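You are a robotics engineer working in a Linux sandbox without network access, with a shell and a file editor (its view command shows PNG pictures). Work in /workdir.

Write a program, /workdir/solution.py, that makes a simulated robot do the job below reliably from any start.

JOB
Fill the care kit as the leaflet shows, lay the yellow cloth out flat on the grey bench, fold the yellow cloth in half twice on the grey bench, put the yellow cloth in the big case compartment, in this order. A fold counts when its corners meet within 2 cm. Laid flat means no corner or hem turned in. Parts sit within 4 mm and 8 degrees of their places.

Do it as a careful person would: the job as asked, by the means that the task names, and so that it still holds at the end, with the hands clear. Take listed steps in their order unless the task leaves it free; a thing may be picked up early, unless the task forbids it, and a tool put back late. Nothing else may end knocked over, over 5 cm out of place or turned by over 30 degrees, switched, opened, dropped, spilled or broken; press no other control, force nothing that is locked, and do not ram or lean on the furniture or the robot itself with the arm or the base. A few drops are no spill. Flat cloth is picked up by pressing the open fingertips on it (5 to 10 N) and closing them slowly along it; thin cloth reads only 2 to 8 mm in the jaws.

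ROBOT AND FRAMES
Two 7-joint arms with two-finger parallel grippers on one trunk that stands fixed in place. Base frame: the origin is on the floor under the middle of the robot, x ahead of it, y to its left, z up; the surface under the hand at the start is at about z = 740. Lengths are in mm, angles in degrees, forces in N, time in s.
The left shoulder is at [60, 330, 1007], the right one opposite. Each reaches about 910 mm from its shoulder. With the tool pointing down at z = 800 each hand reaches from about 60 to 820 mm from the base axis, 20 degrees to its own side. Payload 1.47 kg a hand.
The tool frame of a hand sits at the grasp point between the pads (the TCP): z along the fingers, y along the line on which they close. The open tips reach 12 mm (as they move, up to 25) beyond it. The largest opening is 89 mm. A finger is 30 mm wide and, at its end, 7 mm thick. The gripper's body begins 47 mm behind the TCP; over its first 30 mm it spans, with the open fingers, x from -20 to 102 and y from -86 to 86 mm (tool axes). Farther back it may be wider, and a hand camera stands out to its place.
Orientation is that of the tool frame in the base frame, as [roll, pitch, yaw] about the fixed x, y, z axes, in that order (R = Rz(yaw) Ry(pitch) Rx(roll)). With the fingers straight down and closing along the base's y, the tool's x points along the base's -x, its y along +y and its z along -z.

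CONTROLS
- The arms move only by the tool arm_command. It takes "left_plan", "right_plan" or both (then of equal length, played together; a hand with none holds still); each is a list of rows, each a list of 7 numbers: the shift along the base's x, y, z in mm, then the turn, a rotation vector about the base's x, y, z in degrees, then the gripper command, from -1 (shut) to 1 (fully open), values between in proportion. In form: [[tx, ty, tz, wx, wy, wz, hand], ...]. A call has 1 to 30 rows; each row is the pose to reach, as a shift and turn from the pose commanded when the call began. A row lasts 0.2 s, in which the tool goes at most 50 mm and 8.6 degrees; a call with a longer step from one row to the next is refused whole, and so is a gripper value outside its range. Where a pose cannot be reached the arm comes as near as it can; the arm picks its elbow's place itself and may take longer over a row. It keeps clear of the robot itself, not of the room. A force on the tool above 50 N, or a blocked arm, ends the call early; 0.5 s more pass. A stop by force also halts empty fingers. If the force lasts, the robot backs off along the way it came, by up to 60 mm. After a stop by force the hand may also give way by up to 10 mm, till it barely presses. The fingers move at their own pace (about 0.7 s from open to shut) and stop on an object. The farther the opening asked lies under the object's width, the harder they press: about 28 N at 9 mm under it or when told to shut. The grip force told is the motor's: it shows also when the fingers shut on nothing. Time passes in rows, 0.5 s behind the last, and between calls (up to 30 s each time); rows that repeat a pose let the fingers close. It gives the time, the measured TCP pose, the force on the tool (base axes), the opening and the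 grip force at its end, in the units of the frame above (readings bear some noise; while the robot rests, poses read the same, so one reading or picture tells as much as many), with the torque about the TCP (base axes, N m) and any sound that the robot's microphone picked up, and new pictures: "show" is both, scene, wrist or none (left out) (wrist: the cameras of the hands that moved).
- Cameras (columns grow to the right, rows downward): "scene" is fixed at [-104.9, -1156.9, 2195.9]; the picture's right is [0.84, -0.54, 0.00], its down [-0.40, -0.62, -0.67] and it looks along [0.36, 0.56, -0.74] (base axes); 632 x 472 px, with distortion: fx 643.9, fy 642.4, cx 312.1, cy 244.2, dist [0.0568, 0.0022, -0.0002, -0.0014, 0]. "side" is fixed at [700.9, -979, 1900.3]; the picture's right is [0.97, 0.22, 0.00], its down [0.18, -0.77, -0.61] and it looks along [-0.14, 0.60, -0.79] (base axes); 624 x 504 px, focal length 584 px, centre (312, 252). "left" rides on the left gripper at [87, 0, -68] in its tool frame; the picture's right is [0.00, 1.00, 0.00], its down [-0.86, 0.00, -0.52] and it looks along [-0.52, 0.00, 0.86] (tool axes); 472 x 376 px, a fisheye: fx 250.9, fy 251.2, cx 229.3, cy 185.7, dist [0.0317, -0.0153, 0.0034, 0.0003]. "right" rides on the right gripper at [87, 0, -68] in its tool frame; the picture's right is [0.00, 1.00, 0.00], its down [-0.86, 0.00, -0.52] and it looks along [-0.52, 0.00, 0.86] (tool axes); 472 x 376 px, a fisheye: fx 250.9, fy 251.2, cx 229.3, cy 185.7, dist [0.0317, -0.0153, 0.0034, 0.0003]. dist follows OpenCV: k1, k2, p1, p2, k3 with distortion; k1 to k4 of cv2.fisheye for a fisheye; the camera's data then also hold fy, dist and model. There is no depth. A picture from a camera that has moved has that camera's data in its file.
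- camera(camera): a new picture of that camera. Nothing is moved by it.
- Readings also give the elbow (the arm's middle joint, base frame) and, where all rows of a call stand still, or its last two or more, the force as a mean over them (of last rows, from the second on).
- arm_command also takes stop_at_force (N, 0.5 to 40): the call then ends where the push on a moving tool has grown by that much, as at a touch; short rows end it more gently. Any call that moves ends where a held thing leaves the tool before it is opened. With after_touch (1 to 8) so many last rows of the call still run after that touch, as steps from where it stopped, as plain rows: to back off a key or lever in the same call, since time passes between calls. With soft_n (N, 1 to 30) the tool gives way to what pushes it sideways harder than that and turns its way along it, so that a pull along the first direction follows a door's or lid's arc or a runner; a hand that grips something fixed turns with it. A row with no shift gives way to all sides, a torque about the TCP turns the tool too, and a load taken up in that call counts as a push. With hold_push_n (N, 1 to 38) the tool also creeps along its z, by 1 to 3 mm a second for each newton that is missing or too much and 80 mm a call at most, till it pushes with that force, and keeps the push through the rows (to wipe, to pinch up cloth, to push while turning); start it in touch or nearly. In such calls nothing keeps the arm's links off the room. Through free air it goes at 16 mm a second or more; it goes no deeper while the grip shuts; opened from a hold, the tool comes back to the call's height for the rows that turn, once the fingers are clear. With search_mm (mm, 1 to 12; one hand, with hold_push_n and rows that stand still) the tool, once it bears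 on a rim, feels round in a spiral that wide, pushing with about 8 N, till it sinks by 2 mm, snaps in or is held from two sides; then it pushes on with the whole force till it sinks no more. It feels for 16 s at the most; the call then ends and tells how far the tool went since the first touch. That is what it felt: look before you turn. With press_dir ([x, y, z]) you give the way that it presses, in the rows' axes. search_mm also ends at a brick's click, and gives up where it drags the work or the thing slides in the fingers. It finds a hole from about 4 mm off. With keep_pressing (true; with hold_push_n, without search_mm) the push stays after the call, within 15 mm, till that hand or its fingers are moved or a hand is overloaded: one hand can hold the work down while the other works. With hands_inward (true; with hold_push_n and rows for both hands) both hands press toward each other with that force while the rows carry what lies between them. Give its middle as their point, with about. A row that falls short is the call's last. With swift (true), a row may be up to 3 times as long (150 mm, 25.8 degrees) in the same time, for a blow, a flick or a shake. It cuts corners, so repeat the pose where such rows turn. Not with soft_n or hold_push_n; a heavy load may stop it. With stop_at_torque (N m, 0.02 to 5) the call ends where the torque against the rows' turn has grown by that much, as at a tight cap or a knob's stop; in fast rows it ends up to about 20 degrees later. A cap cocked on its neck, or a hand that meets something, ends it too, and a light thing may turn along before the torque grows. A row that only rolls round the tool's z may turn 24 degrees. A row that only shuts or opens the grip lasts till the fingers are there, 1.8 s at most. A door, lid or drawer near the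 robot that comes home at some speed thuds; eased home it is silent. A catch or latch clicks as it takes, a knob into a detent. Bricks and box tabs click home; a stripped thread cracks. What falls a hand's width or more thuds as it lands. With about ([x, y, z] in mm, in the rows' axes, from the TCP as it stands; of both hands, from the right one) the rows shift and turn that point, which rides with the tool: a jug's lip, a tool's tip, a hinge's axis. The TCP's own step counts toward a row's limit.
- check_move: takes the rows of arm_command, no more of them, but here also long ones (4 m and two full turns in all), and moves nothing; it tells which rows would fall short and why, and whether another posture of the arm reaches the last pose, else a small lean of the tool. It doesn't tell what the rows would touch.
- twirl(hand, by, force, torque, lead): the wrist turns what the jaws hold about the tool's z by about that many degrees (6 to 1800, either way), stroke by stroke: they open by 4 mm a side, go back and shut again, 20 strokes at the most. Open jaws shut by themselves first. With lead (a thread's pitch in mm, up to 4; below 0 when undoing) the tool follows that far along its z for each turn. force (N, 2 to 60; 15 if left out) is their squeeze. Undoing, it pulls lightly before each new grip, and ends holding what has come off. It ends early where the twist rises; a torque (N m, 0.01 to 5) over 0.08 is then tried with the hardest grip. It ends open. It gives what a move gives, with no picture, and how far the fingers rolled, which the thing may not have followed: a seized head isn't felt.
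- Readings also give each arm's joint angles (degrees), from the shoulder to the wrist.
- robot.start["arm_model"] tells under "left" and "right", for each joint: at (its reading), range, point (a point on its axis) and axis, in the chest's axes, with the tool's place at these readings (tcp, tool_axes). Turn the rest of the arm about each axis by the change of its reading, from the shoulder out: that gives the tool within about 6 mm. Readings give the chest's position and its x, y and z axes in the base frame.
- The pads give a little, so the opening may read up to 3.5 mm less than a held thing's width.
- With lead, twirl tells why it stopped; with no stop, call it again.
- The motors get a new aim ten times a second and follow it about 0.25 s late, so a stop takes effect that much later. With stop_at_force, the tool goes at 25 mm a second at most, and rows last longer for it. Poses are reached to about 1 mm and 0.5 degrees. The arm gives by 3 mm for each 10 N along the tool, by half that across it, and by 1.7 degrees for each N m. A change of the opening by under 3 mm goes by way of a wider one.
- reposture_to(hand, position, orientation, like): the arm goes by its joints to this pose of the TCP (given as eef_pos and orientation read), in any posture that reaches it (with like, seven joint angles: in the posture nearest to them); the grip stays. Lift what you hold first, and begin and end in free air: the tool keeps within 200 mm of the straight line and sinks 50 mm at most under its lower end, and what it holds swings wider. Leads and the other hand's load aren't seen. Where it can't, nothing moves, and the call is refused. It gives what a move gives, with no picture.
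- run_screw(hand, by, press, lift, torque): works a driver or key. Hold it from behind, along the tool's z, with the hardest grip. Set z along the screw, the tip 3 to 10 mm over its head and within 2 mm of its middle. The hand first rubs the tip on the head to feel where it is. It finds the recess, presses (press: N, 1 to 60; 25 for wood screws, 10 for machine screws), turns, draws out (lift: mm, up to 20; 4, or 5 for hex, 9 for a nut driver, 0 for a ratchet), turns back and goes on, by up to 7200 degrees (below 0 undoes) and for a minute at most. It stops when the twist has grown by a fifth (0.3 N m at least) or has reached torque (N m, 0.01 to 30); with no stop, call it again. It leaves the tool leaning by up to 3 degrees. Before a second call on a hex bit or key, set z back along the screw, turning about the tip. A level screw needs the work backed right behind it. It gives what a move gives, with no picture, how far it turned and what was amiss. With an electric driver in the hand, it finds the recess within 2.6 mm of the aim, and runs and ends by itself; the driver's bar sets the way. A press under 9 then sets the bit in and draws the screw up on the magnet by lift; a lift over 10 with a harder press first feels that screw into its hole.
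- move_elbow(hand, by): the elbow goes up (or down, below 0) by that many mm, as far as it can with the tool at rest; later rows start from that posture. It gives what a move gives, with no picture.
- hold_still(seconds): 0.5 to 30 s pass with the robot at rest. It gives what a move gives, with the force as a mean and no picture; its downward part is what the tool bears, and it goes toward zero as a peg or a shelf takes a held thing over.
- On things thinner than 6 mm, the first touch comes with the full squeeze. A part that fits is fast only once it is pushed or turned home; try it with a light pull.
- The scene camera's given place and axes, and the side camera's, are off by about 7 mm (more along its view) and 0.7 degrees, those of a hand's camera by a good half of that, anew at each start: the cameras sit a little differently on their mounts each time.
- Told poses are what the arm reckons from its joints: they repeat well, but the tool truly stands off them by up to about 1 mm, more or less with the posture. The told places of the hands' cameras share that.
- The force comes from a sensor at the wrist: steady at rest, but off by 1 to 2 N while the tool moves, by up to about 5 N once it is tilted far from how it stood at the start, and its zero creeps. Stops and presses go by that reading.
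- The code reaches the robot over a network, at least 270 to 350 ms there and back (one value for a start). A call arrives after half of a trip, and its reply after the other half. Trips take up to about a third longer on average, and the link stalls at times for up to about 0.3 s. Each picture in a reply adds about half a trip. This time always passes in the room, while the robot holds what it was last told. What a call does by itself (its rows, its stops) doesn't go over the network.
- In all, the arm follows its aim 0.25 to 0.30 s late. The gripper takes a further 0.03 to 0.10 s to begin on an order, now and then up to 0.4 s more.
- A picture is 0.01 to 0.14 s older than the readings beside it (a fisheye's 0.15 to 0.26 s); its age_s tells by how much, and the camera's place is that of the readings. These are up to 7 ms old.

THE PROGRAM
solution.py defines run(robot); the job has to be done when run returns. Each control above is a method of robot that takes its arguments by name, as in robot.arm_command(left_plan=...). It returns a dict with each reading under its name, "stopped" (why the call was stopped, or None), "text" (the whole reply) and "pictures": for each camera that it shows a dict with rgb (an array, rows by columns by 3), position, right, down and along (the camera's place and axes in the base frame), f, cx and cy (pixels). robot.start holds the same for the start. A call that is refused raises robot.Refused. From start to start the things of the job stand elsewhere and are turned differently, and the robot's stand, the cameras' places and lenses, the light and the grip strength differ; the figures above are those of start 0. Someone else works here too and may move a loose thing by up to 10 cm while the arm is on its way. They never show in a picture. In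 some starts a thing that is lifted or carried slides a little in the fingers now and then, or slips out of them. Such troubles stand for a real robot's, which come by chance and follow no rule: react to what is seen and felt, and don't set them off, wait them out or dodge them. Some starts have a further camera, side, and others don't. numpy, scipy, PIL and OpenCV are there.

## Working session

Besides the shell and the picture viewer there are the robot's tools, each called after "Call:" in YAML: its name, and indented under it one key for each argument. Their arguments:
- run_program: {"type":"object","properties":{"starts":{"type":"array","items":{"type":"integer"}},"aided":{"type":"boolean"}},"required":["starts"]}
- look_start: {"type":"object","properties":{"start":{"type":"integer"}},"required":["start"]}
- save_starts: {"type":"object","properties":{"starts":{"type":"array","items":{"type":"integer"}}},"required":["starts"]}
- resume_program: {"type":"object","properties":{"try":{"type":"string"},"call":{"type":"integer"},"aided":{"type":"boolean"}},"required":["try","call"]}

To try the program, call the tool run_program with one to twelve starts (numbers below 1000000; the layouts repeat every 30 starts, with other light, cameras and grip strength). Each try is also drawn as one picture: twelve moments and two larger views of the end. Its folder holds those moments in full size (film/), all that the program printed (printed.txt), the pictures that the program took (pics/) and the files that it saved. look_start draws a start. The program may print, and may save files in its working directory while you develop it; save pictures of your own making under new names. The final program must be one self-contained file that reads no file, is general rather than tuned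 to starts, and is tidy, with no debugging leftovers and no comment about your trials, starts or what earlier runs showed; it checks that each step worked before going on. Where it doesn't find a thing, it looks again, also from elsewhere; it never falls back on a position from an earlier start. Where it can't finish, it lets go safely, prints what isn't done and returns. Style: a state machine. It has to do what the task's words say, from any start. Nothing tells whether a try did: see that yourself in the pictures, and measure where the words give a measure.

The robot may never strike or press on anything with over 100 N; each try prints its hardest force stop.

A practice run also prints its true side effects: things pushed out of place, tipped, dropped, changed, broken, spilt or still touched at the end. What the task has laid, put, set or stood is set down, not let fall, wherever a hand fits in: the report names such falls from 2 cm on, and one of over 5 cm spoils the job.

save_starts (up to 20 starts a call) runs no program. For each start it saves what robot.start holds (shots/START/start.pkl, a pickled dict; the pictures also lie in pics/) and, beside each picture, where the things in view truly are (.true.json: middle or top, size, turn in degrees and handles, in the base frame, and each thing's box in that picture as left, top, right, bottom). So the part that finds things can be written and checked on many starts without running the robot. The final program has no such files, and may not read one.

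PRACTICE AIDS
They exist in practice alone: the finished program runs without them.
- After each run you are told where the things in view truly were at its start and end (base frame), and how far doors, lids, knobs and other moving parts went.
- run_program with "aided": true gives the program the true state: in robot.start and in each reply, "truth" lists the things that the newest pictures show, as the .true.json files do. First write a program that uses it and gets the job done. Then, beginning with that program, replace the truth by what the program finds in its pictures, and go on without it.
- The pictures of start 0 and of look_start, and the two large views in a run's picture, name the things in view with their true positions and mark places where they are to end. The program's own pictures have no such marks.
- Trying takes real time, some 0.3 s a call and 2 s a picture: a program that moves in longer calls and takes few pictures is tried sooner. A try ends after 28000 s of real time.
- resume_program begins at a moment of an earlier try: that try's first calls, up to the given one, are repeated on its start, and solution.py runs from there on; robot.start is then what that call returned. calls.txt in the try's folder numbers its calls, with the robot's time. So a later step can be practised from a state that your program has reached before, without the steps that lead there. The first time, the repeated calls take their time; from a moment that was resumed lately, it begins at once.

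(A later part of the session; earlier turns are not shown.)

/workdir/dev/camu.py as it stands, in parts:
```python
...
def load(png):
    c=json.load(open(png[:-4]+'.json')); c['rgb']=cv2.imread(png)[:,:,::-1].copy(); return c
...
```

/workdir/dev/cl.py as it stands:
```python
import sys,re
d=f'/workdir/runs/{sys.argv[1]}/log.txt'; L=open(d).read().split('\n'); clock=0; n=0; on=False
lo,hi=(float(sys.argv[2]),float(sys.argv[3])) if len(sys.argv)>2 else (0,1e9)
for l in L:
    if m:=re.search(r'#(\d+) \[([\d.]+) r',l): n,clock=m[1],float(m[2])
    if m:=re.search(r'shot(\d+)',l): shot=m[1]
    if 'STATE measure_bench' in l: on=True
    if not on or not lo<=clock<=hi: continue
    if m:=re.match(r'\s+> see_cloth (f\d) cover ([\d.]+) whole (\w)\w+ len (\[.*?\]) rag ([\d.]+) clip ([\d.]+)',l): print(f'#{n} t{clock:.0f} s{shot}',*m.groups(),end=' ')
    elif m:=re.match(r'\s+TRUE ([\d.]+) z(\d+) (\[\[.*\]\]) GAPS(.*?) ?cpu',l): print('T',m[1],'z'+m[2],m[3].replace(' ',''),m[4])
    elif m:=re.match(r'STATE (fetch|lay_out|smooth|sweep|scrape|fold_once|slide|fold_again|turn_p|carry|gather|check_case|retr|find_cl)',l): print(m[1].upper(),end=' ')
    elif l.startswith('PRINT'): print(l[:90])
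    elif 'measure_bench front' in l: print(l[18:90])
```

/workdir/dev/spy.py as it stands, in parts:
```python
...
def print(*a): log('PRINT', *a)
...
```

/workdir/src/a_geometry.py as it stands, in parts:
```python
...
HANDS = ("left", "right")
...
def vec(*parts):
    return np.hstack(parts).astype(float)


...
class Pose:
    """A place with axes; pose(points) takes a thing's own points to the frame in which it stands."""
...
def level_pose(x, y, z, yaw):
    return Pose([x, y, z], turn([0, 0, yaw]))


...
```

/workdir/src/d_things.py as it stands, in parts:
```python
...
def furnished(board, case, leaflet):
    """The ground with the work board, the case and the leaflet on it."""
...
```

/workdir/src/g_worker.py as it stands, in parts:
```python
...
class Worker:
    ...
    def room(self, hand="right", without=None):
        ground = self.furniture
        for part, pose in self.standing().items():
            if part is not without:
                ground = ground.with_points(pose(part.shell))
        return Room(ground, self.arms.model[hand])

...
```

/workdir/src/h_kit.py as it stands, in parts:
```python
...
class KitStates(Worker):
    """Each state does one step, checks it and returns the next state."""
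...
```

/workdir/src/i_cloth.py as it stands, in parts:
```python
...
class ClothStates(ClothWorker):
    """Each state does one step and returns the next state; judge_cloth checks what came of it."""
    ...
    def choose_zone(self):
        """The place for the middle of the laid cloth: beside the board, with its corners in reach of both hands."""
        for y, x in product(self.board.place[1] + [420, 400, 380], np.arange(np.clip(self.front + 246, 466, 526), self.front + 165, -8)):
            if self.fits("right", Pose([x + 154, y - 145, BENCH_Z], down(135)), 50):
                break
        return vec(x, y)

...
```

```bash
cd /workdir; cat src/h_kit.py; python3 dev/cl.py 047_start4 150 330 | cut -c1-260
```

```text
# ------------------------------------------------------- states: the care kit

class KitStates(Worker):
    """Each state does one step, checks it and returns the next state."""
    FREE_SPOTS = [(80, -330), (-20, -280), (180, -350), (40, 270), (-40, 270), (140, 320)]
    HANDOVER = vec(430, 0, 930)

    def get_ready(self):
        self.arms.go(left=[(PARKED["left"].place, None)])
        for hand in HANDS:
            self.arms.reposture(hand, *PARKED[hand])
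        return self.find_case

    def find_case(self):
        """Finds the case, then measures it from several sides, which also tells how the camera sits."""
        shape = Case(self.seated)
        for y in (-360, -120, -560, 100):
            views = self.look("right", [eye((470, y, 760), 90, 400, 20)])
            case, score = shape.seek(views, rectangle(150, 800, y - 350, y + 350, 765, 10), self.case)
            if score > 0.45:
                break
        else:
            raise Trouble("the case is not in sight")
        yaw = bearing(case.axes[:, 0])
        views += self.look("right", [eye(case([0, -100, 0]), yaw + side, 230 if self.in_hand else 190, 25) for side in (90, 180, 270)])
        on_rim = near(case, [50, 50, 0.05], [0.03, 0.03, 20])
        case, _ = fit_to_edges(shape, case, views, on_rim, (14, 8), remount=True)
        for view in views:
            self.hide_parts(view, case)
        shape.open_pockets = [part for part in PARTS if part not in self.seated]
        case, share = fit_to_edges(shape, case, views, on_rim, (4, 2, 2), remount=True)
        if share < 0.45:
            raise Trouble("the case could not be measured")
        self.case = case
        self.board = self.board or self.case @ Pose([72, 0, -30])
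        if self.leaflet:
            self.furniture = furnished(self.board, self.case, self.leaflet)
        return self.seat_part if self.in_hand else self.find_parts

    def hide_parts(self, view, case):
        for part in self.seated:
            view.hide((case @ part.seat())(part.rims[part.rims[:, 2] > 6 - part.half_height]))
        if self.in_hand:
            view.hide((view.hand_pose @ self.in_hand[1])(self.move.part.rims))

    def refit_case(self, views):
        """Follows the case if it has shifted a little; False if the views do not show it near its place."""
        shape, views = Case(), [copy(view) for view in views]
        shape.open_pockets = [part for part in PARTS if part not in self.seated]
        for view in views:
            self.hide_parts(view, self.case)
        for reaches in ((6, 3, 2), (12, 6, 3, 2)) if views else ():
            case, share = fit_to_edges(shape, self.case, views, near(self.case, [4, 4, 0.05], [0.03, 0.03, 0.7]), reaches)
            if share > 0.4:
                self.case = case
                return True
        return False

    def find_parts(self):
        """Looks over the board for the parts that are not seated, and farther afield for any that is missing."""
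        self.arms.asked["right"] = FULLY_OPEN
        wanted, found, views = [part for part in PARTS if part not in self.seated], {}, []
        for spots in ([(128, 110), (128, -110)], [(-70, 200), (-70, -220)], [(200, 280), (200, -300)]):
            targets = [self.board(vec(spot, 8)) for spot in spots]
            sights = [eye(target, 290, 290, 30) for target in targets] + [eye(target, 70, 290, 30) for target in targets[::-1]]
            views += self.look("right", sights if self.arms.present_pose("right")[3] > 180 else sights[::-1])
            self.leaflet = self.leaflet or Leaflet().seek(views, self.board @ Pose([258, 0, -12]))[0]
            self.furniture = furnished(self.board, self.case, self.leaflet)
            points = self.board(np.mgrid[-220:380:7, -420:380:7, -4:80:12].reshape(3, -1).T)
            points = points[self.furniture.clearance(points) > 4]
            for part in wanted:
                if part not in found:
                    pose, trust = part.seek(views, points, self.furniture)
                    if trust > 0.48:
                        found[part] = part.settled(pose, self.furniture)
                    elif self.sits_right(part, views):
                        self.seated.append(part)
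            self.loose, wanted = found, [part for part in wanted if part not in self.seated]
            if len(found) == len(wanted):
                break
        return self.choose_move

    def choose_move(self):
        """Plans for the next part of the leaflet: into its pocket if that can be done in one go,
        else to a better place or stance; if no grip fits, a neighbour is moved away."""
        due = next((part for part in PARTS if part not in self.seated), None)
        if due is None:
            return self.check_kit
        if due not in self.loose:
            raise Trouble(f"the {due.name} is not in sight")
        room, pose = self.room(without=due), self.loose[due]
        move = plan_move(due, grips_on(due), pose, turned_ways(due, self.case @ due.seat()), room, 30)
        if move:
            self.move, self.seat_in_case, self.carry_on = move, self.case.inverse() @ move.goal, self.seat_part
            return self.take_part
        distances = {part: norm(other.place - pose.place) for part, other in self.loose.items()}
        for part in sorted(distances, key=distances.get):
            move, self.carry_on = self.plan_detour(part) if distances[part] < 130 else (None, None)
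            if move:
                self.move = move
                return self.take_part
        return self.drag_part

    def drag_part(self):
        """Draws the part that is due, but that no grip fits, to where it has more room, under the shut fingertips."""
        part = next(part for part in PARTS if part not in self.seated)
        room, points = self.room(without=part), self.loose[part](part.rims)
        around, top = room.ground.widened(30), vec(self.loose[part].place[:2], points[:, 2].max())
        shifts = [vec(60 * toward(angle), 0) for angle in self.random.uniform(0, 360, 24)]
        shifts = [shift for shift in shifts if room.ground.clearance(points + np.linspace(shift / 4, shift, 4)[:, None]).min() > -4]
        touches = [behind_tips(Pose(top, down(yaw))) for yaw in (180, 135, 225, 90, 270)]
        touches = [touch for touch in touches if room.reaches(touch) and room.snug.clearance(touch(hand_points(0)[1])).min() > 15]
        if not shifts or not touches:
            raise Trouble(f"no grip fits the {part.name}")
        shift = min(shifts, key=lambda shift: norm(top + shift - self.board.place) / 60 - around.clearance(points + shift).clip(max=0).mean())
        self.arms.asked["right"] = 0.0
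        self.travel("right", touches[0].raised(25))
        if self.feel_along("right", touches[0].raised(-15), force=3) > 2:
            self.press(["right"], 4, 0, {"right": shift[:2]}, pace=4)
        self.rise("right", 90)
        return self.find_parts

    def free_stances(self, part, room, stances, spots=FREE_SPOTS):
        """The part with these axes on the free spots of the bench."""
        places = [vec(self.board(vec(x - 72, y, 0))[:2], BENCH_Z) for x, y in spots]
        places = [place for place in places if room.ground.clearance(place + rectangle(-60, 60, -60, 60, 1, 6)).min() > 0]
        return [Pose(place - UP * (part.rims @ axes[2]).min(), axes) for place in places for axes in stances]

    def plan_detour(self, part):
        """A move that leaves a part upright on a free spot, or at least nearer to that, and the state that ends it."""
        room, pose = self.room(without=part), self.loose[part]
        upright = turn(np.outer(range(0, 360, 15), UP))
        if part.stretch and part.tilt(pose) > 55:
            rolls, roll = ((90, -90), -45) if part.tilt(pose) < 135 else ((180,), -135)
            goals = [Pose(self.HANDOVER, turn([0, 0, yaw]) @ turn([roll, 0, 0])) for yaw in (0, -30, 30)]
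            goals = [way for goal in goals for way in turned_ways(part, goal)]
            return plan_move(part, end_grips_on(part, rolls), pose, goals, room, 55), self.hand_over
        lying = [axes @ turn([0, pitch, 0]) for axes in upright[::3] for pitch in (90, -90)]
        for stances in (upright, lying)[:1 if part.stretch else 2]:
            move = plan_move(part, grips_on(part, -1 if part.tilt(pose) > 130 else 1), pose, self.free_stances(part, room, stances), room, 75)
            if move:
                return move, self.set_aside
        return None, None

    def take_part(self):
        """Checks from close by that the part is still there, grips it and lifts it."""
        arms, move, part = self.arms, self.move, self.move.part
        arms.asked["right"] = move.opening
        self.travel("right", backed_off(move.start @ move.grip, HOVER_Z))
        view = self.view("right")
        pose, share = fit_to_edges(part, move.start, [view], part.resting_doubt(move.start))
        if share < 0.42:
            raise Trouble(f"the {part.name} is no longer where it was seen")
        grasp = pose @ move.grip
        depth = tip_reach(move.opening) - move.grip.own(part.rims)[:, 2].min()
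        arms.go(right=[backed_off(grasp, HOVER_Z - 15), grasp @ Pose([0, 0, -depth - 6])], step=20)
        if self.feel_along("right", grasp, step=4) > 4:
            raise Trouble(f"the fingers met something above the {part.name}")
        self.grip_part("right", pose)
        del self.loose[part]
        arms.go(right=[arms.pose("right").raised(8) @ Pose([0, 0, -25])], step=10)
        return self.carry_on

    def grip_part(self, hand, pose):
        """Shuts the fingers on the part at that pose, which brings it to their middle."""
        part = self.move.part
        held = part.squeezed(self.arms.pose(hand).inverse() @ pose)
        self.arms.set_fingers({hand: 0})
        if not -8 < self.arms.opening(hand) - width_in(part, held.inverse()) < 3:
            raise Trouble(f"the fingers did not close on the {part.name}")
        self.in_hand = hand, held

    def see_load(self, view):
        """Measures how the part sits in the fingers, where it may have slid or swung."""
        (hand, held), part, tool = self.in_hand, self.move.part, view.hand_pose
        fits = []
        for sag, pitch, handicap in ((0, 0, 0), (4, 0, 0.1), (8, 0, 0.15), (13, 0, 0.2), (18, 0, 0.2), (3, 12, 0.15), (3, -12, 0.15)):
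            start = (tool @ held.moved(vec(0, 0, 0, 0, pitch, 0))).raised(-sag)
            pose, share = fit_to_edges(part, start, [view], near(start, [3, 0.3, 2], [0.5, 6, 1], tool.axes))
            fits.append((share - handicap, pose))
        share, pose = max(fits, key=lambda fit: fit[0])
        if share > 0.3:
            self.in_hand = hand, tool.inverse() @ pose

    def holding(self, pose):
        """The tool's pose that gives the part in hand this pose."""
        return pose @ self.in_hand[1].inverse()

    def seat_part(self):
        """Lines the part up over its pocket by sight, and feels it down to the pocket's floor."""
        arms, part = self.arms, self.move.part
        self.travel("right", self.holding(self.case @ self.seat_in_case).raised(36))
        view = self.view("right")
        self.see_load(view)
        if not self.refit_case([view]):
            self.rise("right", 50)
            return self.find_case
        home = self.holding(self.case @ self.seat_in_case)
        arms.go(right=[home.raised(30)], step=10, wait=1)
        self.feel_along("right", home.raised(-1.5))
        if self.missed and arms.place("right")[2] > home.place[2] + 7:
            arms.call("arm_command", right_plan=[[0] * 6 + [-1]] * 3, hold_push_n=6, search_mm=4, press_dir=[0, 0, -1])
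        self.missed = arms.place("right")[2] > home.place[2] + 7
        if self.missed:
            self.rise("right", 15)
            return self.seat_part
        self.release("right")
        self.seated.append(part)
        if not self.sits_right(part, [self.view("right")]):
            return self.check_kit
        return self.choose_move

    def release(self, hand):
        part, held = self.move.part, self.in_hand[1]
        pose = self.arms.pose(hand) @ held
        self.arms.set_fingers({hand: width_in(part, held.inverse()) + 7})
        self.in_hand = None
        self.rise(hand, 70)
        return pose

    def sits_right(self, part, views):
        seat = self.case @ part.seat()
        pose, share = fit_to_edges(part, seat, views, near(seat, 1.5, 2))
        return share > 0.38 and norm(pose.place - seat.place) < 5.5 and part.tilt(pose) < 7

    def put_down(self, hand, goal):
        """Lowers the part in hand till it stands, and lets go of it."""
        self.travel(hand, self.holding(goal).raised(30))
        if hand == "right":
            self.see_load(self.view(hand))
        self.arms.go(**{hand: [self.holding(goal).raised(24)]}, step=10)
        self.feel_along(hand, self.holding(goal).raised(-8))
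        self.loose[self.move.part] = self.move.part.settled(self.release(hand), self.furniture)

    def set_aside(self):
        self.put_down("right", self.move.goal)
        return self.choose_move

    def hand_over(self):
        """Passes the brush to the left hand, which sets it down a quarter turn nearer to upright."""
        arms, part = self.arms, self.move.part
        self.travel("right", self.holding(self.move.goal))
        self.see_load(self.view("right"))
        right = arms.pose("right")
        pose = right @ self.in_hand[1]
        length = pose.axes[:, 0] * np.sign(pose.axes[0, 0])
        fingers = max(np.vstack([pose.axes.T[1:], -pose.axes.T[1:]]), key=lambda side: side @ [0, -1, -1])
        end = pose.place - length * END_GRIP * np.sign((right.place - pose.place) @ length)
        left = Pose(end - 21 * fingers, np.c_[length, np.cross(fingers, length), fingers])
        held, room = left.inverse() @ pose, self.room("left")
        stances = [down(yaw) @ held.axes for yaw in (225, 270)]
        goals = self.free_stances(part, room, stances, [spot for spot in self.FREE_SPOTS if spot[1] > 0])
        goals = [goal for goal in goals if room.reaches(goal @ held.inverse())]
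        arms.asked["left"] = width_in(part, held.inverse()) + 16
        if not goals or gap_between(left, arms.asked["left"], right, arms.opening("right")) < 1:
            raise Trouble("there is no room to pass the brush over")
        self.travel("left", left @ Pose([0, 0, -110]))
        arms.go(left=[left @ Pose([0, 0, -28])], step=20)
        if self.feel_along("left", left, step=4) > 4:
            self.back_off("left", 100)
            raise Trouble("the left hand met something at the brush")
        self.grip_part("left", pose)
        self.move.start = goals[0]
        arms.set_fingers({"right": arms.opening("right") + 14})
        self.back_off("right", 100)
        self.travel("right", PARKED["right"])
        self.put_down("left", goals[0])
        self.travel("left", PARKED["left"])
        return self.choose_move

    def view_case(self, *sides):
        """The right camera's views of the foam, slanting along these bearings in the case's axes."""
        self.arms.asked["right"] = FULLY_OPEN
        return self.look("right", [eye(self.case([0, -100, 0]), bearing(self.case.axes[:, 0]) + side, 220, 25) for side in sides])

    def check_kit(self):
        """Looks into the case from two sides; a part that does not sit in its pocket is looked for again."""
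        views = self.view_case(90, 180)
        if not self.refit_case(views):
            return self.find_case
        count, self.seated = len(self.seated), [part for part in self.seated if self.sits_right(part, views)]
        if len(self.seated) < count:
            return self.find_case
        return self.choose_move if count < len(PARTS) else self.measure_bench

    def recover_kit(self):
        """Puts back what is still held, brings the hands clear and looks anew."""
        arms = self.arms
        if self.in_hand and arms.opening(self.in_hand[0]) > 8:
            self.put_down(self.in_hand[0], self.move.start)
        self.in_hand = None
        for hand in HANDS:
            if arms.place(hand)[2] < HOVER_Z - 10:
                arms.set_fingers({hand: max(self.move.opening, arms.opening(hand))})
                arms.go(**{hand: [backed_off(arms.pose(hand), HOVER_Z)]}, step=20)
        for hand in HANDS:
            if norm(arms.place(hand) - PARKED[hand].place) > 20:
                arms.move(**{hand: [arms.pose(hand).raised(max(BENCH_Z + 220 - arms.place(hand)[2], 0))]})
                arms.reposture(hand, *PARKED[hand])
        return self.find_case if self.case else self.get_ready
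#80 t190 s31 f0 0.91 T [279, 300, 303, 309] 11.3 14.5 T 0.92 z764 [[580,-85,744],[593,205,741],[305,250,742],[295,-61,741]]  
LAY_OUT #102 t238 s37 f0 0.95 T [312, 297, 304, 308] 10.6 13.5 T 0.96 z755 [[589,-81,749],[571,209,740],[275,228,741],[282,-84,741]]  
LAY_OUT #123 t282 s43 f0 0.98 T [308, 309, 307, 310] 10.6 13.5 T 0.99 z755 [[574,-93,749],[570,202,740],[273,232,741],[260,-81,742]]  
LAY_OUT 
```

```bash
cd /workdir; ls -t dev | head -20; grep -n "find_case\|measure_bench\|leaflet" runs/047_start4/log.txt | cut -c1-250 | head; sed -n 1,6p runs/047_start4/calls.txt | cut -c1-150;  grep -n "^10[0-4]\b" runs/047_start4/calls.txt | cut -c1-200; grep -n "#10[0-4] " runs/047_start4/log.txt | cut -c1-200; ls runs | tail -30
```

```text
steps.py
cl.py
spy.py
t17.py
t16.py
shots.py
t15.py
t14.py
whole.py
mock3.py
log.py
t13.py
t12.py
vary.py
mock2.py
clothonly.py
t11.py
t10.py
t9.py
t8.py
5:STATE find_case
14:   > find_case [ 343.6 -349.9  782. ] 0.21 [ 0.37 -0.73 -5.25 -0.07  0.29 -0.17] TRUE [343.0, -350.0, 767.0] t0 cpu0.3
28:STATE measure_bench
39:   > measure_bench front 189.0 brink 495.1 zone [435.  70.] case [ 343.6 -349.9  782. ] mount [1.041, -3.538, 1.06, -0.412, -0.017, -0.017] cpu0.2
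1 1.7 s arm_command
2 7.6 s reposture_to
3 13.2 s reposture_to
4 14.8 s arm_command
5 15.1 s camera
6 18.0 s arm_command
100:100 235.1 s arm_command
101:101 235.4 s camera
102:102 237.6 s arm_command
103:103 237.9 s camera
104:104 242.6 s arm_command
147:  #100 [235.1 r5] arm_com   L [345.1, 44.3, 1087.2] y-90 j7 138 w88.8 F[0.2, -0.1, 0.3] 
148:  #101 [None r2] camera left shot36 
149:  #102 [237.6 r3] arm_com   L [495.0, 44.4, 1086.6] y-90 j7 130 w88.8 F[0.0, -0.1, 0.3] 
150:  #103 [None r2] camera left shot37 
156:  #104 [242.6 r7] arm_com   L [308.5, 209.7, 844.3] y-90 j7 116 w40.3 F[-0.1, -0.1, 0.2] R [317.2, -72.5, 844.7] y86 j7 93 w40.0 F[0.0, -0.1, -0.2] 
046_start21
046_start25
046_start3
046_start5
046_start6
046_start8
047_start0
047_start1
047_start11
047_start15
047_start2
047_start21
047_start25
047_start3
047_start4
047_start7
047_start8
047_start9
048_start32
048_start33
048_start35
048_start36
048_start38
048_start40
048_start43
048_start44
048_start47
048_start48
048_start53
048_start58
```

```bash
cd /workdir; cat src/c_vision.py; cat src/e_grips.py
```

```text
# ------------------------------------------------------------------ pictures

def hand_boxes(opening):
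    """Boxes that enclose a hand, in its tool axes: fingertips, fingers, joints, links, body, motor, camera, wrist."""
    tip, half = tip_reach(opening), opening / 2
    boxes = [((-15, half, tip - 13), (15, half + 7, tip)), ((-15, half, tip - 42), (15, half + 12, tip - 13)),
             ((-16, half, -60), (16, half + 20, tip - 42)), ((-16, half / 2, -75), (16, 58 + 0.32 * opening, tip - 60))]
    boxes = [box for (x0, y0, z0), (x1, y1, z1) in boxes for box in (((x0, y0, z0), (x1, y1, z1)), ((x0, -y1, z0), (x1, -y0, z1)))]
    return np.array(boxes + [((-25, -53, -155), (30, 53, -47)), ((-57, -35, -120), (-25, 35, -83)),
                             ((30, -16, -100), (105, 16, -50)), ((-40, -40, -300), (40, 40, -155))], float)


def surface(boxes, spacing):
    """Points all over the faces of some boxes."""
    points = []
    for low, high in boxes:
        grid = np.stack(np.meshgrid(*(np.linspace(a, b, int((b - a) / spacing) + 2) for a, b in zip(low, high))), -1).reshape(-1, 3)
        points.append(grid[((grid == low) | (grid == high)).any(1)])
    return np.vstack(points)


MOUNT_DOUBT = np.array([4.0, 4.0, 6.0, 0.4, 0.4, 0.4])

# Ranges of hue (degrees), saturation and value (percent, the bench being 56), and how telling a match is.
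COLOURS = {
    "orange": ((15, 23), (65, 95), (25, 150), 1.0), "handle": ((22, 30), (47, 69), (22, 90), 1.0),
    "brown": ((13, 28), (48, 95), (8, 48), 1.0), "label": ((26, 62), (10, 26), (22, 150), 0.5),
    "blue": ((208, 226), (45, 95), (15, 150), 1.0), "red": ((-8, 10), (58, 95), (20, 150), 1.0),
    "green": ((115, 150), (32, 70), (15, 60), 1.0), "gold": ((36, 68), (38, 90), (8, 150), 1.0),
    "white": ((-180, 180), (-9, 13), (28, 150), 0.15), "black": ((-180, 180), (-9, 110), (-9, 25), 0.4),
    "foam": ((-180, 180), (-9, 16), (5, 32), 1.0), "wood": ((25, 37), (28, 50), (35, 150), 1.0),
    "paper": ((0, 50), (4, 30), (35, 150), 1.0), "bench": ((-180, 180), (-9, 4), (25, 150), 1.0),
    "bristle": ((-20, 50), (9, 45), (2, 30), 0.7), "yellow": ((36, 58), (44, 150), (14, 150), 1.0),
}


class Camera:
    """What is learnt about a hand's camera: how it really sits on its mount, and its colour cast."""

    def __init__(self):
        self.mount = np.zeros(6)
        self.gain = None


class View:
    """One fisheye picture of a hand's camera."""

    def __init__(self, picture, camera, hand_pose, opening):
        self.camera, self.hand_pose, self.opening = camera, hand_pose, opening
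        self.told = Pose(picture["position"], np.array([picture["right"], picture["down"], picture["along"]]).T)
        self.focal, self.centre = vec(picture["f"], picture["fy"]), vec(picture["cx"], picture["cy"])
        self.bend = vec(picture["dist"][3::-1], 1)
        rgb = np.asarray(picture["rgb"], np.float32)
        if camera.gain is None:
            light = rgb.mean(-1)
            grey = (np.ptp(rgb, axis=-1) < 0.3 * light) & (light > np.median(light))
            camera.gain = 142 / np.median(rgb[grey], axis=0)
        self.rgb = rgb * camera.gain
        self.hsv = cv2.cvtColor(cv2.GaussianBlur(self.rgb / 255, (0, 0), 0.6), cv2.COLOR_RGB2HSV) * np.float32([1, 100, 100])
        self.clear = cv2.circle(np.zeros(rgb.shape[:2], np.float32), tuple(map(int, self.centre)), 267, 1, -1)
        self.evidence_for = {}
        for box in hand_boxes(opening)[:9]:
            self.hide(hand_pose(surface([box], 20)))

    def pose(self, mount=None):
        return self.told @ Pose().moved(self.camera.mount if mount is None else mount)

    def project(self, points, mount=None):
        seen = self.pose(mount).own(points)
        radius = np.maximum(np.hypot(seen[..., 0], seen[..., 1]), 1e-9)
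        angle = np.minimum(np.arctan2(radius, seen[..., 2]), 1.5)
        return self.centre + self.focal * seen[..., :2] * (angle * np.polyval(self.bend, angle ** 2) / radius)[..., None]

    def rays(self, pixels):
        offset = (np.asarray(pixels, float) - self.centre) / self.focal
        angle = bent = norm(offset)
        for _ in range(4):
            angle = bent / np.polyval(self.bend, angle ** 2)
        return np.concatenate([unit(offset) * np.sin(angle)[..., None], np.cos(angle)[..., None]], -1) @ self.pose().axes.T

    def hide(self, points):
        """Marks what lies behind a body with these points as out of sight: clear is 0 there, elsewhere 1."""
        outline = cv2.convexHull(np.int32(np.round(self.project(points))))
        self.clear = cv2.polylines(cv2.fillConvexPoly(self.clear.copy(), outline, 0), [outline], True, 0, 2)
        self.evidence_for = {}

    def share_of(self, colour, fade=6):
        """For each pixel, from 0 to 1, how well it has that colour; fade is the range of saturation in which that changes."""
        share = 1.0
        for channel, (low, high), softness in zip(range(3), COLOURS[colour], (3, fade, 6)):
            off = self.hsv[..., channel] - (low + high) / 2
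            inside = (high - low) / 2 - abs(wrap(off) if channel == 0 else off)
            share = share * np.clip(0.5 + inside / softness, 0, 1)
        return share.astype(np.float32)

    def evidence(self, colour):
        """For each pixel, how much it speaks for that colour (or, below zero, against it)."""
        if colour not in self.evidence_for:
            self.evidence_for[colour] = (self.share_of(colour) * (COLOURS[colour][3] + 0.45) - 0.45) * self.clear
        return self.evidence_for[colour]

    def on_level(self, pixels, z):
        """The points at height z that these pixels show."""
        eye, rays = self.pose().place, self.rays(pixels)
        return eye + rays * ((z - eye[2]) / np.minimum(rays[..., 2], -0.05))[..., None]


def sample(image, pixels, outside=0.0):
    """The image's values at these pixels, of any array shape."""
    flat = np.asarray(pixels, np.float32).reshape(-1, 2)
    sheet = np.resize(flat, (len(flat) // 1024 + 1, 1024, 2))
    values = cv2.remap(image, sheet, None, cv2.INTER_LINEAR, borderMode=cv2.BORDER_CONSTANT, borderValue=[outside] * 4)
    return values.reshape(-1, *image.shape[2:])[:len(flat)].reshape(np.shape(pixels)[:-1] + image.shape[2:])


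def find_edges(view, points, tangents, sense, reach):
    """Looks across projected lines, reach pixels to each side, for the edges that they make in the picture.
    With sense +1 or -1 the picture has to get lighter to the line's right or left, with 0 any change counts.
    Returns the edges' pixels, their normals and how sure each is."""
    pixels = view.project(points)
    along = unit(view.project(points + 0.3 * tangents) - pixels)
    across = along @ [[0, 1], [-1, 0]]
    offsets = np.arange(-reach - 2, reach + 2.1, 0.5)
    comb = pixels[:, None, None] + offsets[:, None, None] * across[:, None, None] + np.c_[[-1.2, 0, 1.2]] * along[:, None, None]
    slope = ndimage.gaussian_filter1d(sample(view.rgb, comb).mean(2), 1.4, axis=1, order=1, mode="nearest")
    strength = np.where(sense[:, None] == 0, norm(slope) / 1.7, sense[:, None] * slope.mean(-1))
    strength *= sample(view.clear, comb[:, :, 1]) > 0.99
    middle = strength[:, 1:-1]
    peaks = (middle > strength[:, :-2]) & (middle > strength[:, 2:]) & (strength[:, :-2] > 0) & (strength[:, 2:] > 0)
    best = np.argmax(middle * peaks * np.exp(-0.5 * (offsets[1:-1] / reach) ** 2), axis=1)
    before, peak, after = (strength[np.arange(len(best)), best + k] for k in range(3))
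    offset = offsets[best + 1] + 0.25 * (before - after) / np.minimum(before - 2 * peak + after, -1e-6)
    sure = np.clip(peak / 3, 0, 1) * peaks[np.arange(len(best)), best]
    return pixels + np.where(sure > 0, offset, 0)[:, None] * across, across, sure


def fit_to_edges(thing, pose, views, doubt, reaches=(4, 3, 2, 2), remount=False):
    """Moves a thing till its contours lie on the pictures' edges. doubt(pose) gives what is known beforehand,
    as misses in standard deviations. With remount, the camera's place on its mount is fitted too.
    Returns the pose and the share of the contours in sight that found their edge."""
    camera, share = views[0].camera, 0.0
    for reach in np.repeat(reaches, 2):
        marks, in_sight = [], 0
        for view in views:
            points, tangents, sense = thing.contours(pose.own(view.pose().place))
            marks.append((view, points, *find_edges(view, pose(points), tangents @ pose.axes.T, sense, reach)))
            in_sight += sample(view.clear, view.project(pose(points))).sum()

        def misses(change):
            now, mount = pose.moved(change[:6]), camera.mount + (change[6:] if remount else 0)
            return vec(*[np.sum((view.project(now(points), mount) - pixels) * normals, -1)
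                         for view, points, pixels, normals, _ in marks], doubt(now), mount / MOUNT_DOUBT)

        steps = 0.01 * np.eye(12 if remount else 6)
        miss, sure = misses(0 * steps[0]), vec(*[mark[-1] for mark in marks])
        jacobian = np.array([misses(step) - miss for step in steps]).T / 0.01
        weights, change = np.ones(len(miss)), 0 * steps[0]
        for _ in range(5):
            left = (miss + jacobian @ change)[:len(sure)]
            weights[:len(sure)] = 0.6 * sure / (1 + (left / (0.25 * reach)) ** 2)
            change = -np.linalg.solve(jacobian.T * weights @ jacobian + 0.02 * np.eye(len(steps)), jacobian.T * weights @ miss)
        pose, share = pose.moved(change[:6]), np.sum(sure * (abs(left) < 0.8)) / max(in_sight, 30)
        if remount:
            camera.mount = camera.mount + change[6:]
    return pose, share


def colour_match(thing, places, axes, views):
    """For many poses of a thing: its area (square mm, summed over the views) that shows in the right colours,
    less what does not."""
    own_places, own_normals, colours = thing.skin
    points = own_places @ axes.transpose(0, 2, 1) + places[:, None]
    normals = own_normals @ axes.transpose(0, 2, 1)
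    score = np.zeros(len(places))
    for view in views:
        area = np.maximum(np.einsum("ijk,ijk->ij", normals, unit(view.pose().place - points)), 0)
        pixels = view.project(points)
        for colour in set(colours):
            patches = colours == colour
            score += np.sum(area[:, patches] * sample(view.evidence(colour), pixels[:, patches]), 1)
    return score


def evolve(rate, places, axes, shift, swivel, rounds=9):
    """Breeds from the given poses the one that rate likes best; shift and swivel give the first steps' sizes."""
    random = np.random.default_rng(0)
    for scale in 0.72 ** np.arange(rounds):
        best = np.argsort(-rate(places, axes))[:int(4 + 20 * scale)]
        parents = np.tile(best, 130 // len(best))
        noise = random.normal(size=(2, len(parents), 3)) * scale * (np.arange(len(parents)) >= len(best))[:, None]
        places, axes = places[parents] + noise[0] * shift, turn(noise[1] * swivel) @ axes[parents]
    best = np.argmax(rate(places, axes))
    return Pose(places[best], axes[best])


def colour_spots(views, colour, points, count):
    """Those of the points, well apart, on which most views show a patch of that colour."""
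    votes = sum(sample(cv2.GaussianBlur(view.share_of(colour) * view.clear, (0, 0), 5), view.project(points)) for view in views)
    spots = []
    while len(spots) < count and votes.max() > 0.1:
        spots.append(points[np.argmax(votes)])
        votes[norm(points[:, :2] - spots[-1][:2]) < 60] = 0
    return spots


# --------------------------------------------------------------------- grips

END_GRIP = 28.0


def hand_points(*openings):
    """Points all over a hand at these openings, in its tool axes: those of the fingers, and the others."""
    fingers = surface([box for opening in openings for box in hand_boxes(opening)[:4]], 8)
    return fingers, surface(hand_boxes(max(openings))[4:], 22)


def gap_between(one, one_opening, other, other_opening):
    """How far apart two hands are at these poses."""
    points = other.own(one(np.vstack(hand_points(one_opening))))[:, None]
    low, high = hand_boxes(other_opening).transpose(1, 0, 2)
    return outside_by(np.maximum(low - points, points - high)).min()


class Room:
    """Tells where a hand fits in among the things on the bench, and where its arm reaches."""

    def __init__(self, ground, model):
        self.ground, self.model = ground, model
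        self.tight, self.snug, self.wide = (ground.widened(by) for by in (2, 6, 12))

    def cost(self, places, axes, openings, steepest):
        """What speaks against each of many tool poses; infinite where one is impossible."""
        tilt = angle_between(axes[:, :, 2], -UP)
        wrist = places - 247 * axes[:, :, 2] - self.model.shoulder
        twist = abs(wrap(bearing(-axes[:, :, 0].T) - bearing(wrist.T)))
        cost = 2.5 * (tilt / steepest) ** 2 + np.maximum(norm(wrist) - 660, 0) / 30 + np.maximum(70 - twist, 0) / 60
        outward = np.sum(axes[:, :2, 2] * unit(wrist[:, :2]), -1)
        cost += 4 * np.maximum(outward - 0.45, 0)
        cost[(tilt > steepest + 0.5) | (norm(wrist) > 715) | (outward > 0.72)] = np.inf
        left = np.isfinite(cost)
        fingers, others = (points @ axes[left].transpose(0, 2, 1) + places[left, None] for points in hand_points(*openings))
        on_the_way = others - 45 * axes[left, None, :, 2]
        for ground, points, least, penalty in ((self.tight, fingers, 1.0, np.inf), (self.snug, fingers, 1.0, 1.0),
                                               (self.wide, fingers, 1.0, 0.3), (self.wide, fingers, 3.0, 0.3),
                                               (self.snug, others, 4.0, np.inf), (self.wide, others, 10.0, 0.7),
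                                               (self.snug, on_the_way, 4.0, np.inf)):
            cost[left] += np.where(ground.clearance(points).min(1, initial=np.inf) < least, penalty, 0)
        return cost

    def reaches(self, pose):
        """Whether the arm can take that pose, with its links clear of everything."""
        links = self.model.links(*pose)
        return links is not None and self.wide.clearance(links[:, None] + 50 * np.vstack([np.eye(3), -np.eye(3)])).min() > 10


def grips_on(part, side=1):
    """Ways to hold a part across its width, from its top's side (1) or its bottom's (-1):
    the tool's pose in the part's frame, and what speaks against it."""
    radii, heights = part.profile[1:-1].T
    widest = [z for z in np.arange(heights[0], heights[-1]) if np.interp(z, heights, radii) > part.radius - 1.2]
    tip, grips = tip_reach(2 * part.radius), []
    for pitch, rise, depth, slide in product(range(-90, 91, 15), (4, 14, 19, 28), (1, 8), (0, -22, 22) if part.stretch else (0,)):
        axes = turn([0, pitch, 0]) @ down(0)
        fingertips = vec(slide + depth * axes[0, 2], 0, rise + 15 * abs(axes[0, 2]) - part.half_height)
        grip = Pose(axes=np.diag([1, side, side])) @ Pose(fingertips - tip * axes[:, 2], axes)
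        line = grip.own([[slide, 0, z] for z in widest])
        contact = np.sum((abs(line[:, 0]) < 15) & (line[:, 2] < tip) & (line[:, 2] > tip - 35))
        if contact >= 8 and grip.own(part.rims)[:, 2].min() > -41 and (pitch or depth == 1):
            grips.append((grip, max(20 - contact, 0) / 10 + abs(slide) / 30 + (pitch != 0) * (8 - depth) / 14))
    return grips


def end_grips_on(part, rolls):
    """Ways to hold a long part near one end, from the sides that these turns about its length bring up."""
    grips = []
    for roll, askew, pitch, slide in product(rolls, (0, -14, 14), (0, 15, 30), (-END_GRIP, END_GRIP)):
        axes = turn([roll + askew, 0, 0]) @ turn([0, pitch * np.sign(slide), 0]) @ down(0)
        grips.append((Pose(vec(slide, 0, 0) - 21 * axes[:, 2], axes), pitch / 30 + abs(askew) / 6))
    return grips


def width_in(part, grip):
    return np.ptp(grip.own(part.rims)[:, 1])


def turned_ways(part, pose):
    """The poses that cannot be told from this one, as the part is round or alike at both ends."""
    if not part.stretch:
        pose = pose @ level_pose(0, 0, 0, bearing(pose.axes[2]))
    return [pose @ level_pose(0, 0, 0, spin) for spin in range(0, 360, 180 if part.stretch else 15)]


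def backed_off(pose, height):
    """The pose from which a hand comes in along its fingers, with its TCP at least at that height."""
    return pose @ Pose([0, 0, min((height - pose.place[2]) / pose.axes[2, 2], -65)])


@dataclass
class Move:
    """A plan to take a part from where it is to a goal."""
    part: Part
    grip: Pose
    opening: float
    start: Pose
    goal: Pose


def plan_move(part, grips, pose, goals, room, steepest):
    """The best Move of a part to any of the goals, with the tool leaning there by no more than steepest;
    None if there is none."""
    if not goals:
        return None
    starts, width = turned_ways(part, pose), width_in(part, grips[0][0])
    openings = (width + 14, width + 7)

    def costs(poses, opening, limit):
        places = np.stack([pose([grip.place for grip, _ in grips]) for pose in poses], 1).reshape(-1, 3)
        axes = np.stack([pose.axes @ [grip.axes for grip, _ in grips] for pose in poses], 1).reshape(-1, 3, 3)
        return room.cost(places, axes, (opening, width), limit).reshape(len(grips), -1)

    taking = np.stack([costs(starts, openings[0], 48), costs(starts, openings[1], 48) + 1], -1)
    if np.isinf(taking).all():
        return None
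    leaving = costs(goals, openings[1], steepest) + np.c_[[cost for _, cost in grips]]
    for _ in range(120):
        k = np.argmin(taking.min((1, 2)) + leaving.min(1))
        (start, opening), goal = divmod(np.argmin(taking[k]), 2), np.argmin(leaving[k])
        take, leave = starts[start] @ grips[k][0], goals[goal] @ grips[k][0]
        if not np.isfinite(taking[k, start, opening] + leaving[k, goal]):
            break
        alike = [np.allclose(grip.axes, grips[k][0].axes) for grip, _ in grips]
        if not (room.reaches(take) and room.reaches(backed_off(take, HOVER_Z))):
            taking[alike, start] = np.inf
        elif not (room.reaches(leave) and room.reaches(leave.raised(70))):
            leaving[alike, goal] = np.inf
        else:
            return Move(part, grips[k][0], openings[opening], starts[start], goals[goal])
    return None
```

```bash
cd /workdir; cat > dev/res4.py <<'E'

def _resume(s):
    s.case = level_pose(343.6, -349.9, 782, 0.21); s.board = s.case @ Pose([72, 0, -30]); s.leaflet = s.board @ Pose([258, 0, -12])
    s.furniture = furnished(s.board, s.case, s.leaflet); s.rooms = {hand: s.room(hand) for hand in HANDS}
    s.cameras['left'].mount = vec(1.041, -3.538, 1.06, -0.412, -0.017, -0.017)
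    s.front, s.brink = 189.0, 495.1; s.zone = s.choose_zone(); s.goal = vec(430, 70)
    return s.judge_cloth
KitStates.get_ready = _resume
ClothStates.fold_once = lambda s: None
ClothStates.choose_corners = lambda s: None
ClothStates.finish = lambda s: None
LIMIT[0] = 238 + 130
E
grep -n "def furnished" -A14 src/d_things.py; grep -n "class Leaflet" -A32 src/d_things.py; python3 - <<'E'
import pickle
S=pickle.load(open('/workdir/runs/047_start4/shots.pkl','rb'))
for s in S[:12]:
    for t in s['truth'] or []:
        if 'leaf' in t['name']: print(t); break
E
./mk res4
```

```text
283:def furnished(board, case, leaflet):
284-    """The ground with the work board, the case and the leaflet on it."""
285-    ground = Ground().with_block(board, (-185, -185), (185, 185), lambda x: 0)
286-    ground = ground.with_block(case, (-106, -171), (106, 171), lambda x: np.where(abs(x) > 100, 0, Case.FLOOR))
287-    for near, far in ((-171, Case.FOAM_END), (165, 171)):
288-        ground = ground.with_block(case, (-106, near), (106, far), lambda x: 0)
289-    return ground.with_block(leaflet, (-8, -Leaflet.HALF_WIDTH), (Leaflet.DEPTH, Leaflet.HALF_WIDTH),
290-                             lambda x: (x + 8) * Leaflet.HEIGHT / Leaflet.DEPTH)
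232:class Leaflet:
233-    """The leaflet on its stand; its own frame lies in the middle of its lower edge, x pointing behind it."""
234-    HALF_WIDTH, DEPTH, HEIGHT = 210.0, 193.0, 265.0
235-    CORNERS = np.array([[0, -HALF_WIDTH, 0], [0, HALF_WIDTH, 0], [DEPTH, HALF_WIDTH, HEIGHT], [DEPTH, -HALF_WIDTH, HEIGHT]])
236-
237-    def __init__(self):
238-        slope = unit([self.DEPTH, 0, self.HEIGHT])
239-        along, upward = np.linspace(-200, 200, 30)[:, None] * [0, 1, 0], np.linspace(10, 150, 10)[:, None] * slope
240-        side = vec(0, self.HALF_WIDTH, 0)
241-        paper, bench = ([along + slope * off] + [upward + sign * (side - [0, off, 0]) for sign in (1, -1)] for off in (3, -3))
242-        paper += [rows + slope * 9 for rows in paper[:1]] + [along + slope * up for up in (40, 80, 120, 160)]
243-        bench += [along - [off, 0, 0] for off in (9, 20)]
244-        paper, bench = np.vstack(paper), np.vstack(bench)
245-        places = np.vstack([paper, bench])
246-        self.skin = places, 0 * places + UP, np.array(["paper"] * len(paper) + ["bench"] * len(bench))
247-
248-    def seek(self, views, guess):
249-        scatter = np.random.default_rng(1).uniform(-1, 1, (2, 500, 3))
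250-        pose = evolve(lambda *poses: colour_match(self, *poses, views), guess.place + scatter[0] * [70, 90, 0],
251-                      turn(scatter[1] * [0, 0, 20]) @ guess.axes, [12, 25, 0], [0, 0, 4], 12)
252-        return pose, colour_match(self, pose.place[None], pose.axes[None], views)[0] / len(self.skin[0])
253-
254-
255-class Ground:
256-    """A map of how high things stand on the bench."""
257-    CORNER, CELL = np.array([50.0, -950.0]), 2.0
258-
259-    def __init__(self, heights=None):
260-        self.heights = np.full((550, 900), BENCH_Z, np.float32) if heights is None else heights
261-
262-    def with_block(self, pose, low, high, top):
263-        """Adds a block over a rectangle of a level frame; top gives its height there from its x."""
264-        cells = np.moveaxis(np.indices(self.heights.shape), 0, -1) * self.CELL + self.CORNER
{'name': 'care kit leaflet', 'centre': [761.0, -368.0, 873.0], 'size': [420.0, 193.0, 265.0], 'yaw': -87.0, 'tilt': 0, 'foot_top_z': [740.0, 1005.0]}
{'name': 'care kit leaflet', 'centre': [761.0, -368.0, 873.0], 'size': [420.0, 193.0, 265.0], 'yaw': -87.0, 'tilt': 0, 'foot_top_z': [740.0, 1005.0]}
{'name': 'care kit leaflet', 'centre': [761.0, -368.0, 873.0], 'size': [420.0, 193.0, 265.0], 'yaw': -87.0, 'tilt': 0, 'foot_top_z': [740.0, 1005.0]}
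{'name': 'care kit leaflet', 'centre': [761.0, -368.0, 873.0], 'size': [420.0, 193.0, 265.0], 'yaw': -87.0, 'tilt': 0, 'foot_top_z': [740.0, 1005.0]}
{'name': 'care kit leaflet', 'centre': [761.0, -368.0, 873.0], 'size': [420.0, 193.0, 265.0], 'yaw': -87.0, 'tilt': 0, 'foot_top_z': [740.0, 1005.0]}
{'name': 'care kit leaflet', 'centre': [761.0, -368.0, 873.0], 'size': [420.0, 193.0, 265.0], 'yaw': -87.0, 'tilt': 0, 'foot_top_z': [740.0, 1005.0]}
{'name': 'care kit leaflet', 'centre': [761.0, -368.0, 873.0], 'size': [420.0, 193.0, 265.0], 'yaw': -87.0, 'tilt': 0, 'foot_top_z': [740.0, 1005.0]}
{'name': 'care kit leaflet', 'centre': [761.0, -368.0, 873.0], 'size': [420.0, 193.0, 265.0], 'yaw': -87.0, 'tilt': 0, 'foot_top_z': [740.0, 1005.0]}
{'name': 'care kit leaflet', 'centre': [761.0, -368.0, 873.0], 'size': [420.0, 193.0, 265.0], 'yaw': -87.0, 'tilt': 0, 'foot_top_z': [740.0, 1005.0]}
{'name': 'care kit leaflet', 'centre': [761.0, -368.0, 873.0], 'size': [420.0, 193.0, 265.0], 'yaw': -87.0, 'tilt': 0, 'foot_top_z': [740.0, 1005.0]}
{'name': 'care kit leaflet', 'centre': [761.0, -368.0, 873.0], 'size': [420.0, 193.0, 265.0], 'yaw': -87.0, 'tilt': 0, 'foot_top_z': [740.0, 1005.0]}
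{'name': 'care kit leaflet', 'centre': [761.0, -368.0, 873.0], 'size': [420.0, 193.0, 265.0], 'yaw': -87.0, 'tilt': 0, 'foot_top_z': [740.0, 1005.0]}
```

Call:
resume_program:
  try: "047_start4"
  call: 102
  aided: true

```text
start 4: the program ran to its end; ended at 340 s after 36 calls; force stops 0; side effects: none; picture: runs/049_start4/film.png
truly, at the start (base frame, mm): wax tin middle [552.0, -156.0, 762.0], turned 34.0 degrees; round sponge middle [491.0, -241.0, 767.0], turned -101.0 degrees; oil bottle middle [591.0, -254.0, 790.0], turned -176.0 degrees; grease tub middle [487.0, -371.0, 770.0], turned -72.0 degrees; paint bottle middle [551.0, -482.0, 777.0], turned -5.0 degrees; saddle brush middle [537.0, -560.0, 764.0], turned -109.0 degrees; yellow cloth middle [502.0, 257.0, 758.0], its own corners [[388.0, 267.0, 741.0], [478.0, 241.0, 745.0], [630.0, 296.0, 741.0], [515.0, 183.0, 741.0]], 22% lying open; grey bench top [585.0, -150.0, 740.0], turned -90.0 degrees; big case compartment top [343.0, -287.0, 757.0], turned -90.0 degrees; care kit leaflet middle [761.0, -368.0, 873.0], turned -87.0 degrees; care kit work board middle [415.0, -350.0, 746.0], turned -90.0 degrees; care kit case middle [343.0, -350.0, 767.0], turned -90.0 degrees
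truly, at the end (base frame, mm): wax tin middle [552.0, -156.0, 762.0], turned 34.0 degrees; round sponge middle [491.0, -241.0, 767.0], turned -101.0 degrees; oil bottle middle [591.0, -254.0, 790.0], turned -176.0 degrees; grease tub middle [487.0, -371.0, 770.0], turned -72.0 degrees; paint bottle middle [551.0, -482.0, 777.0], turned -5.0 degrees; saddle brush middle [537.0, -560.0, 764.0], turned -109.0 degrees; yellow cloth middle [445.0, 371.0, 746.0], its own corners [[657.0, 423.0, 741.0], [436.0, 460.0, 741.0], [235.0, 420.0, 741.0], [449.0, 193.0, 741.0]], 64% lying open; grey bench top [585.0, -150.0, 740.0], turned -90.0 degrees; big case compartment top [343.0, -287.0, 757.0], turned -90.0 degrees; care kit work board middle [415.0, -350.0, 746.0], turned -90.0 degrees; care kit case middle [343.0, -350.0, 767.0], turned -90.0 degrees; care kit leaflet middle [761.0, -368.0, 873.0], turned -87.0 degrees
```

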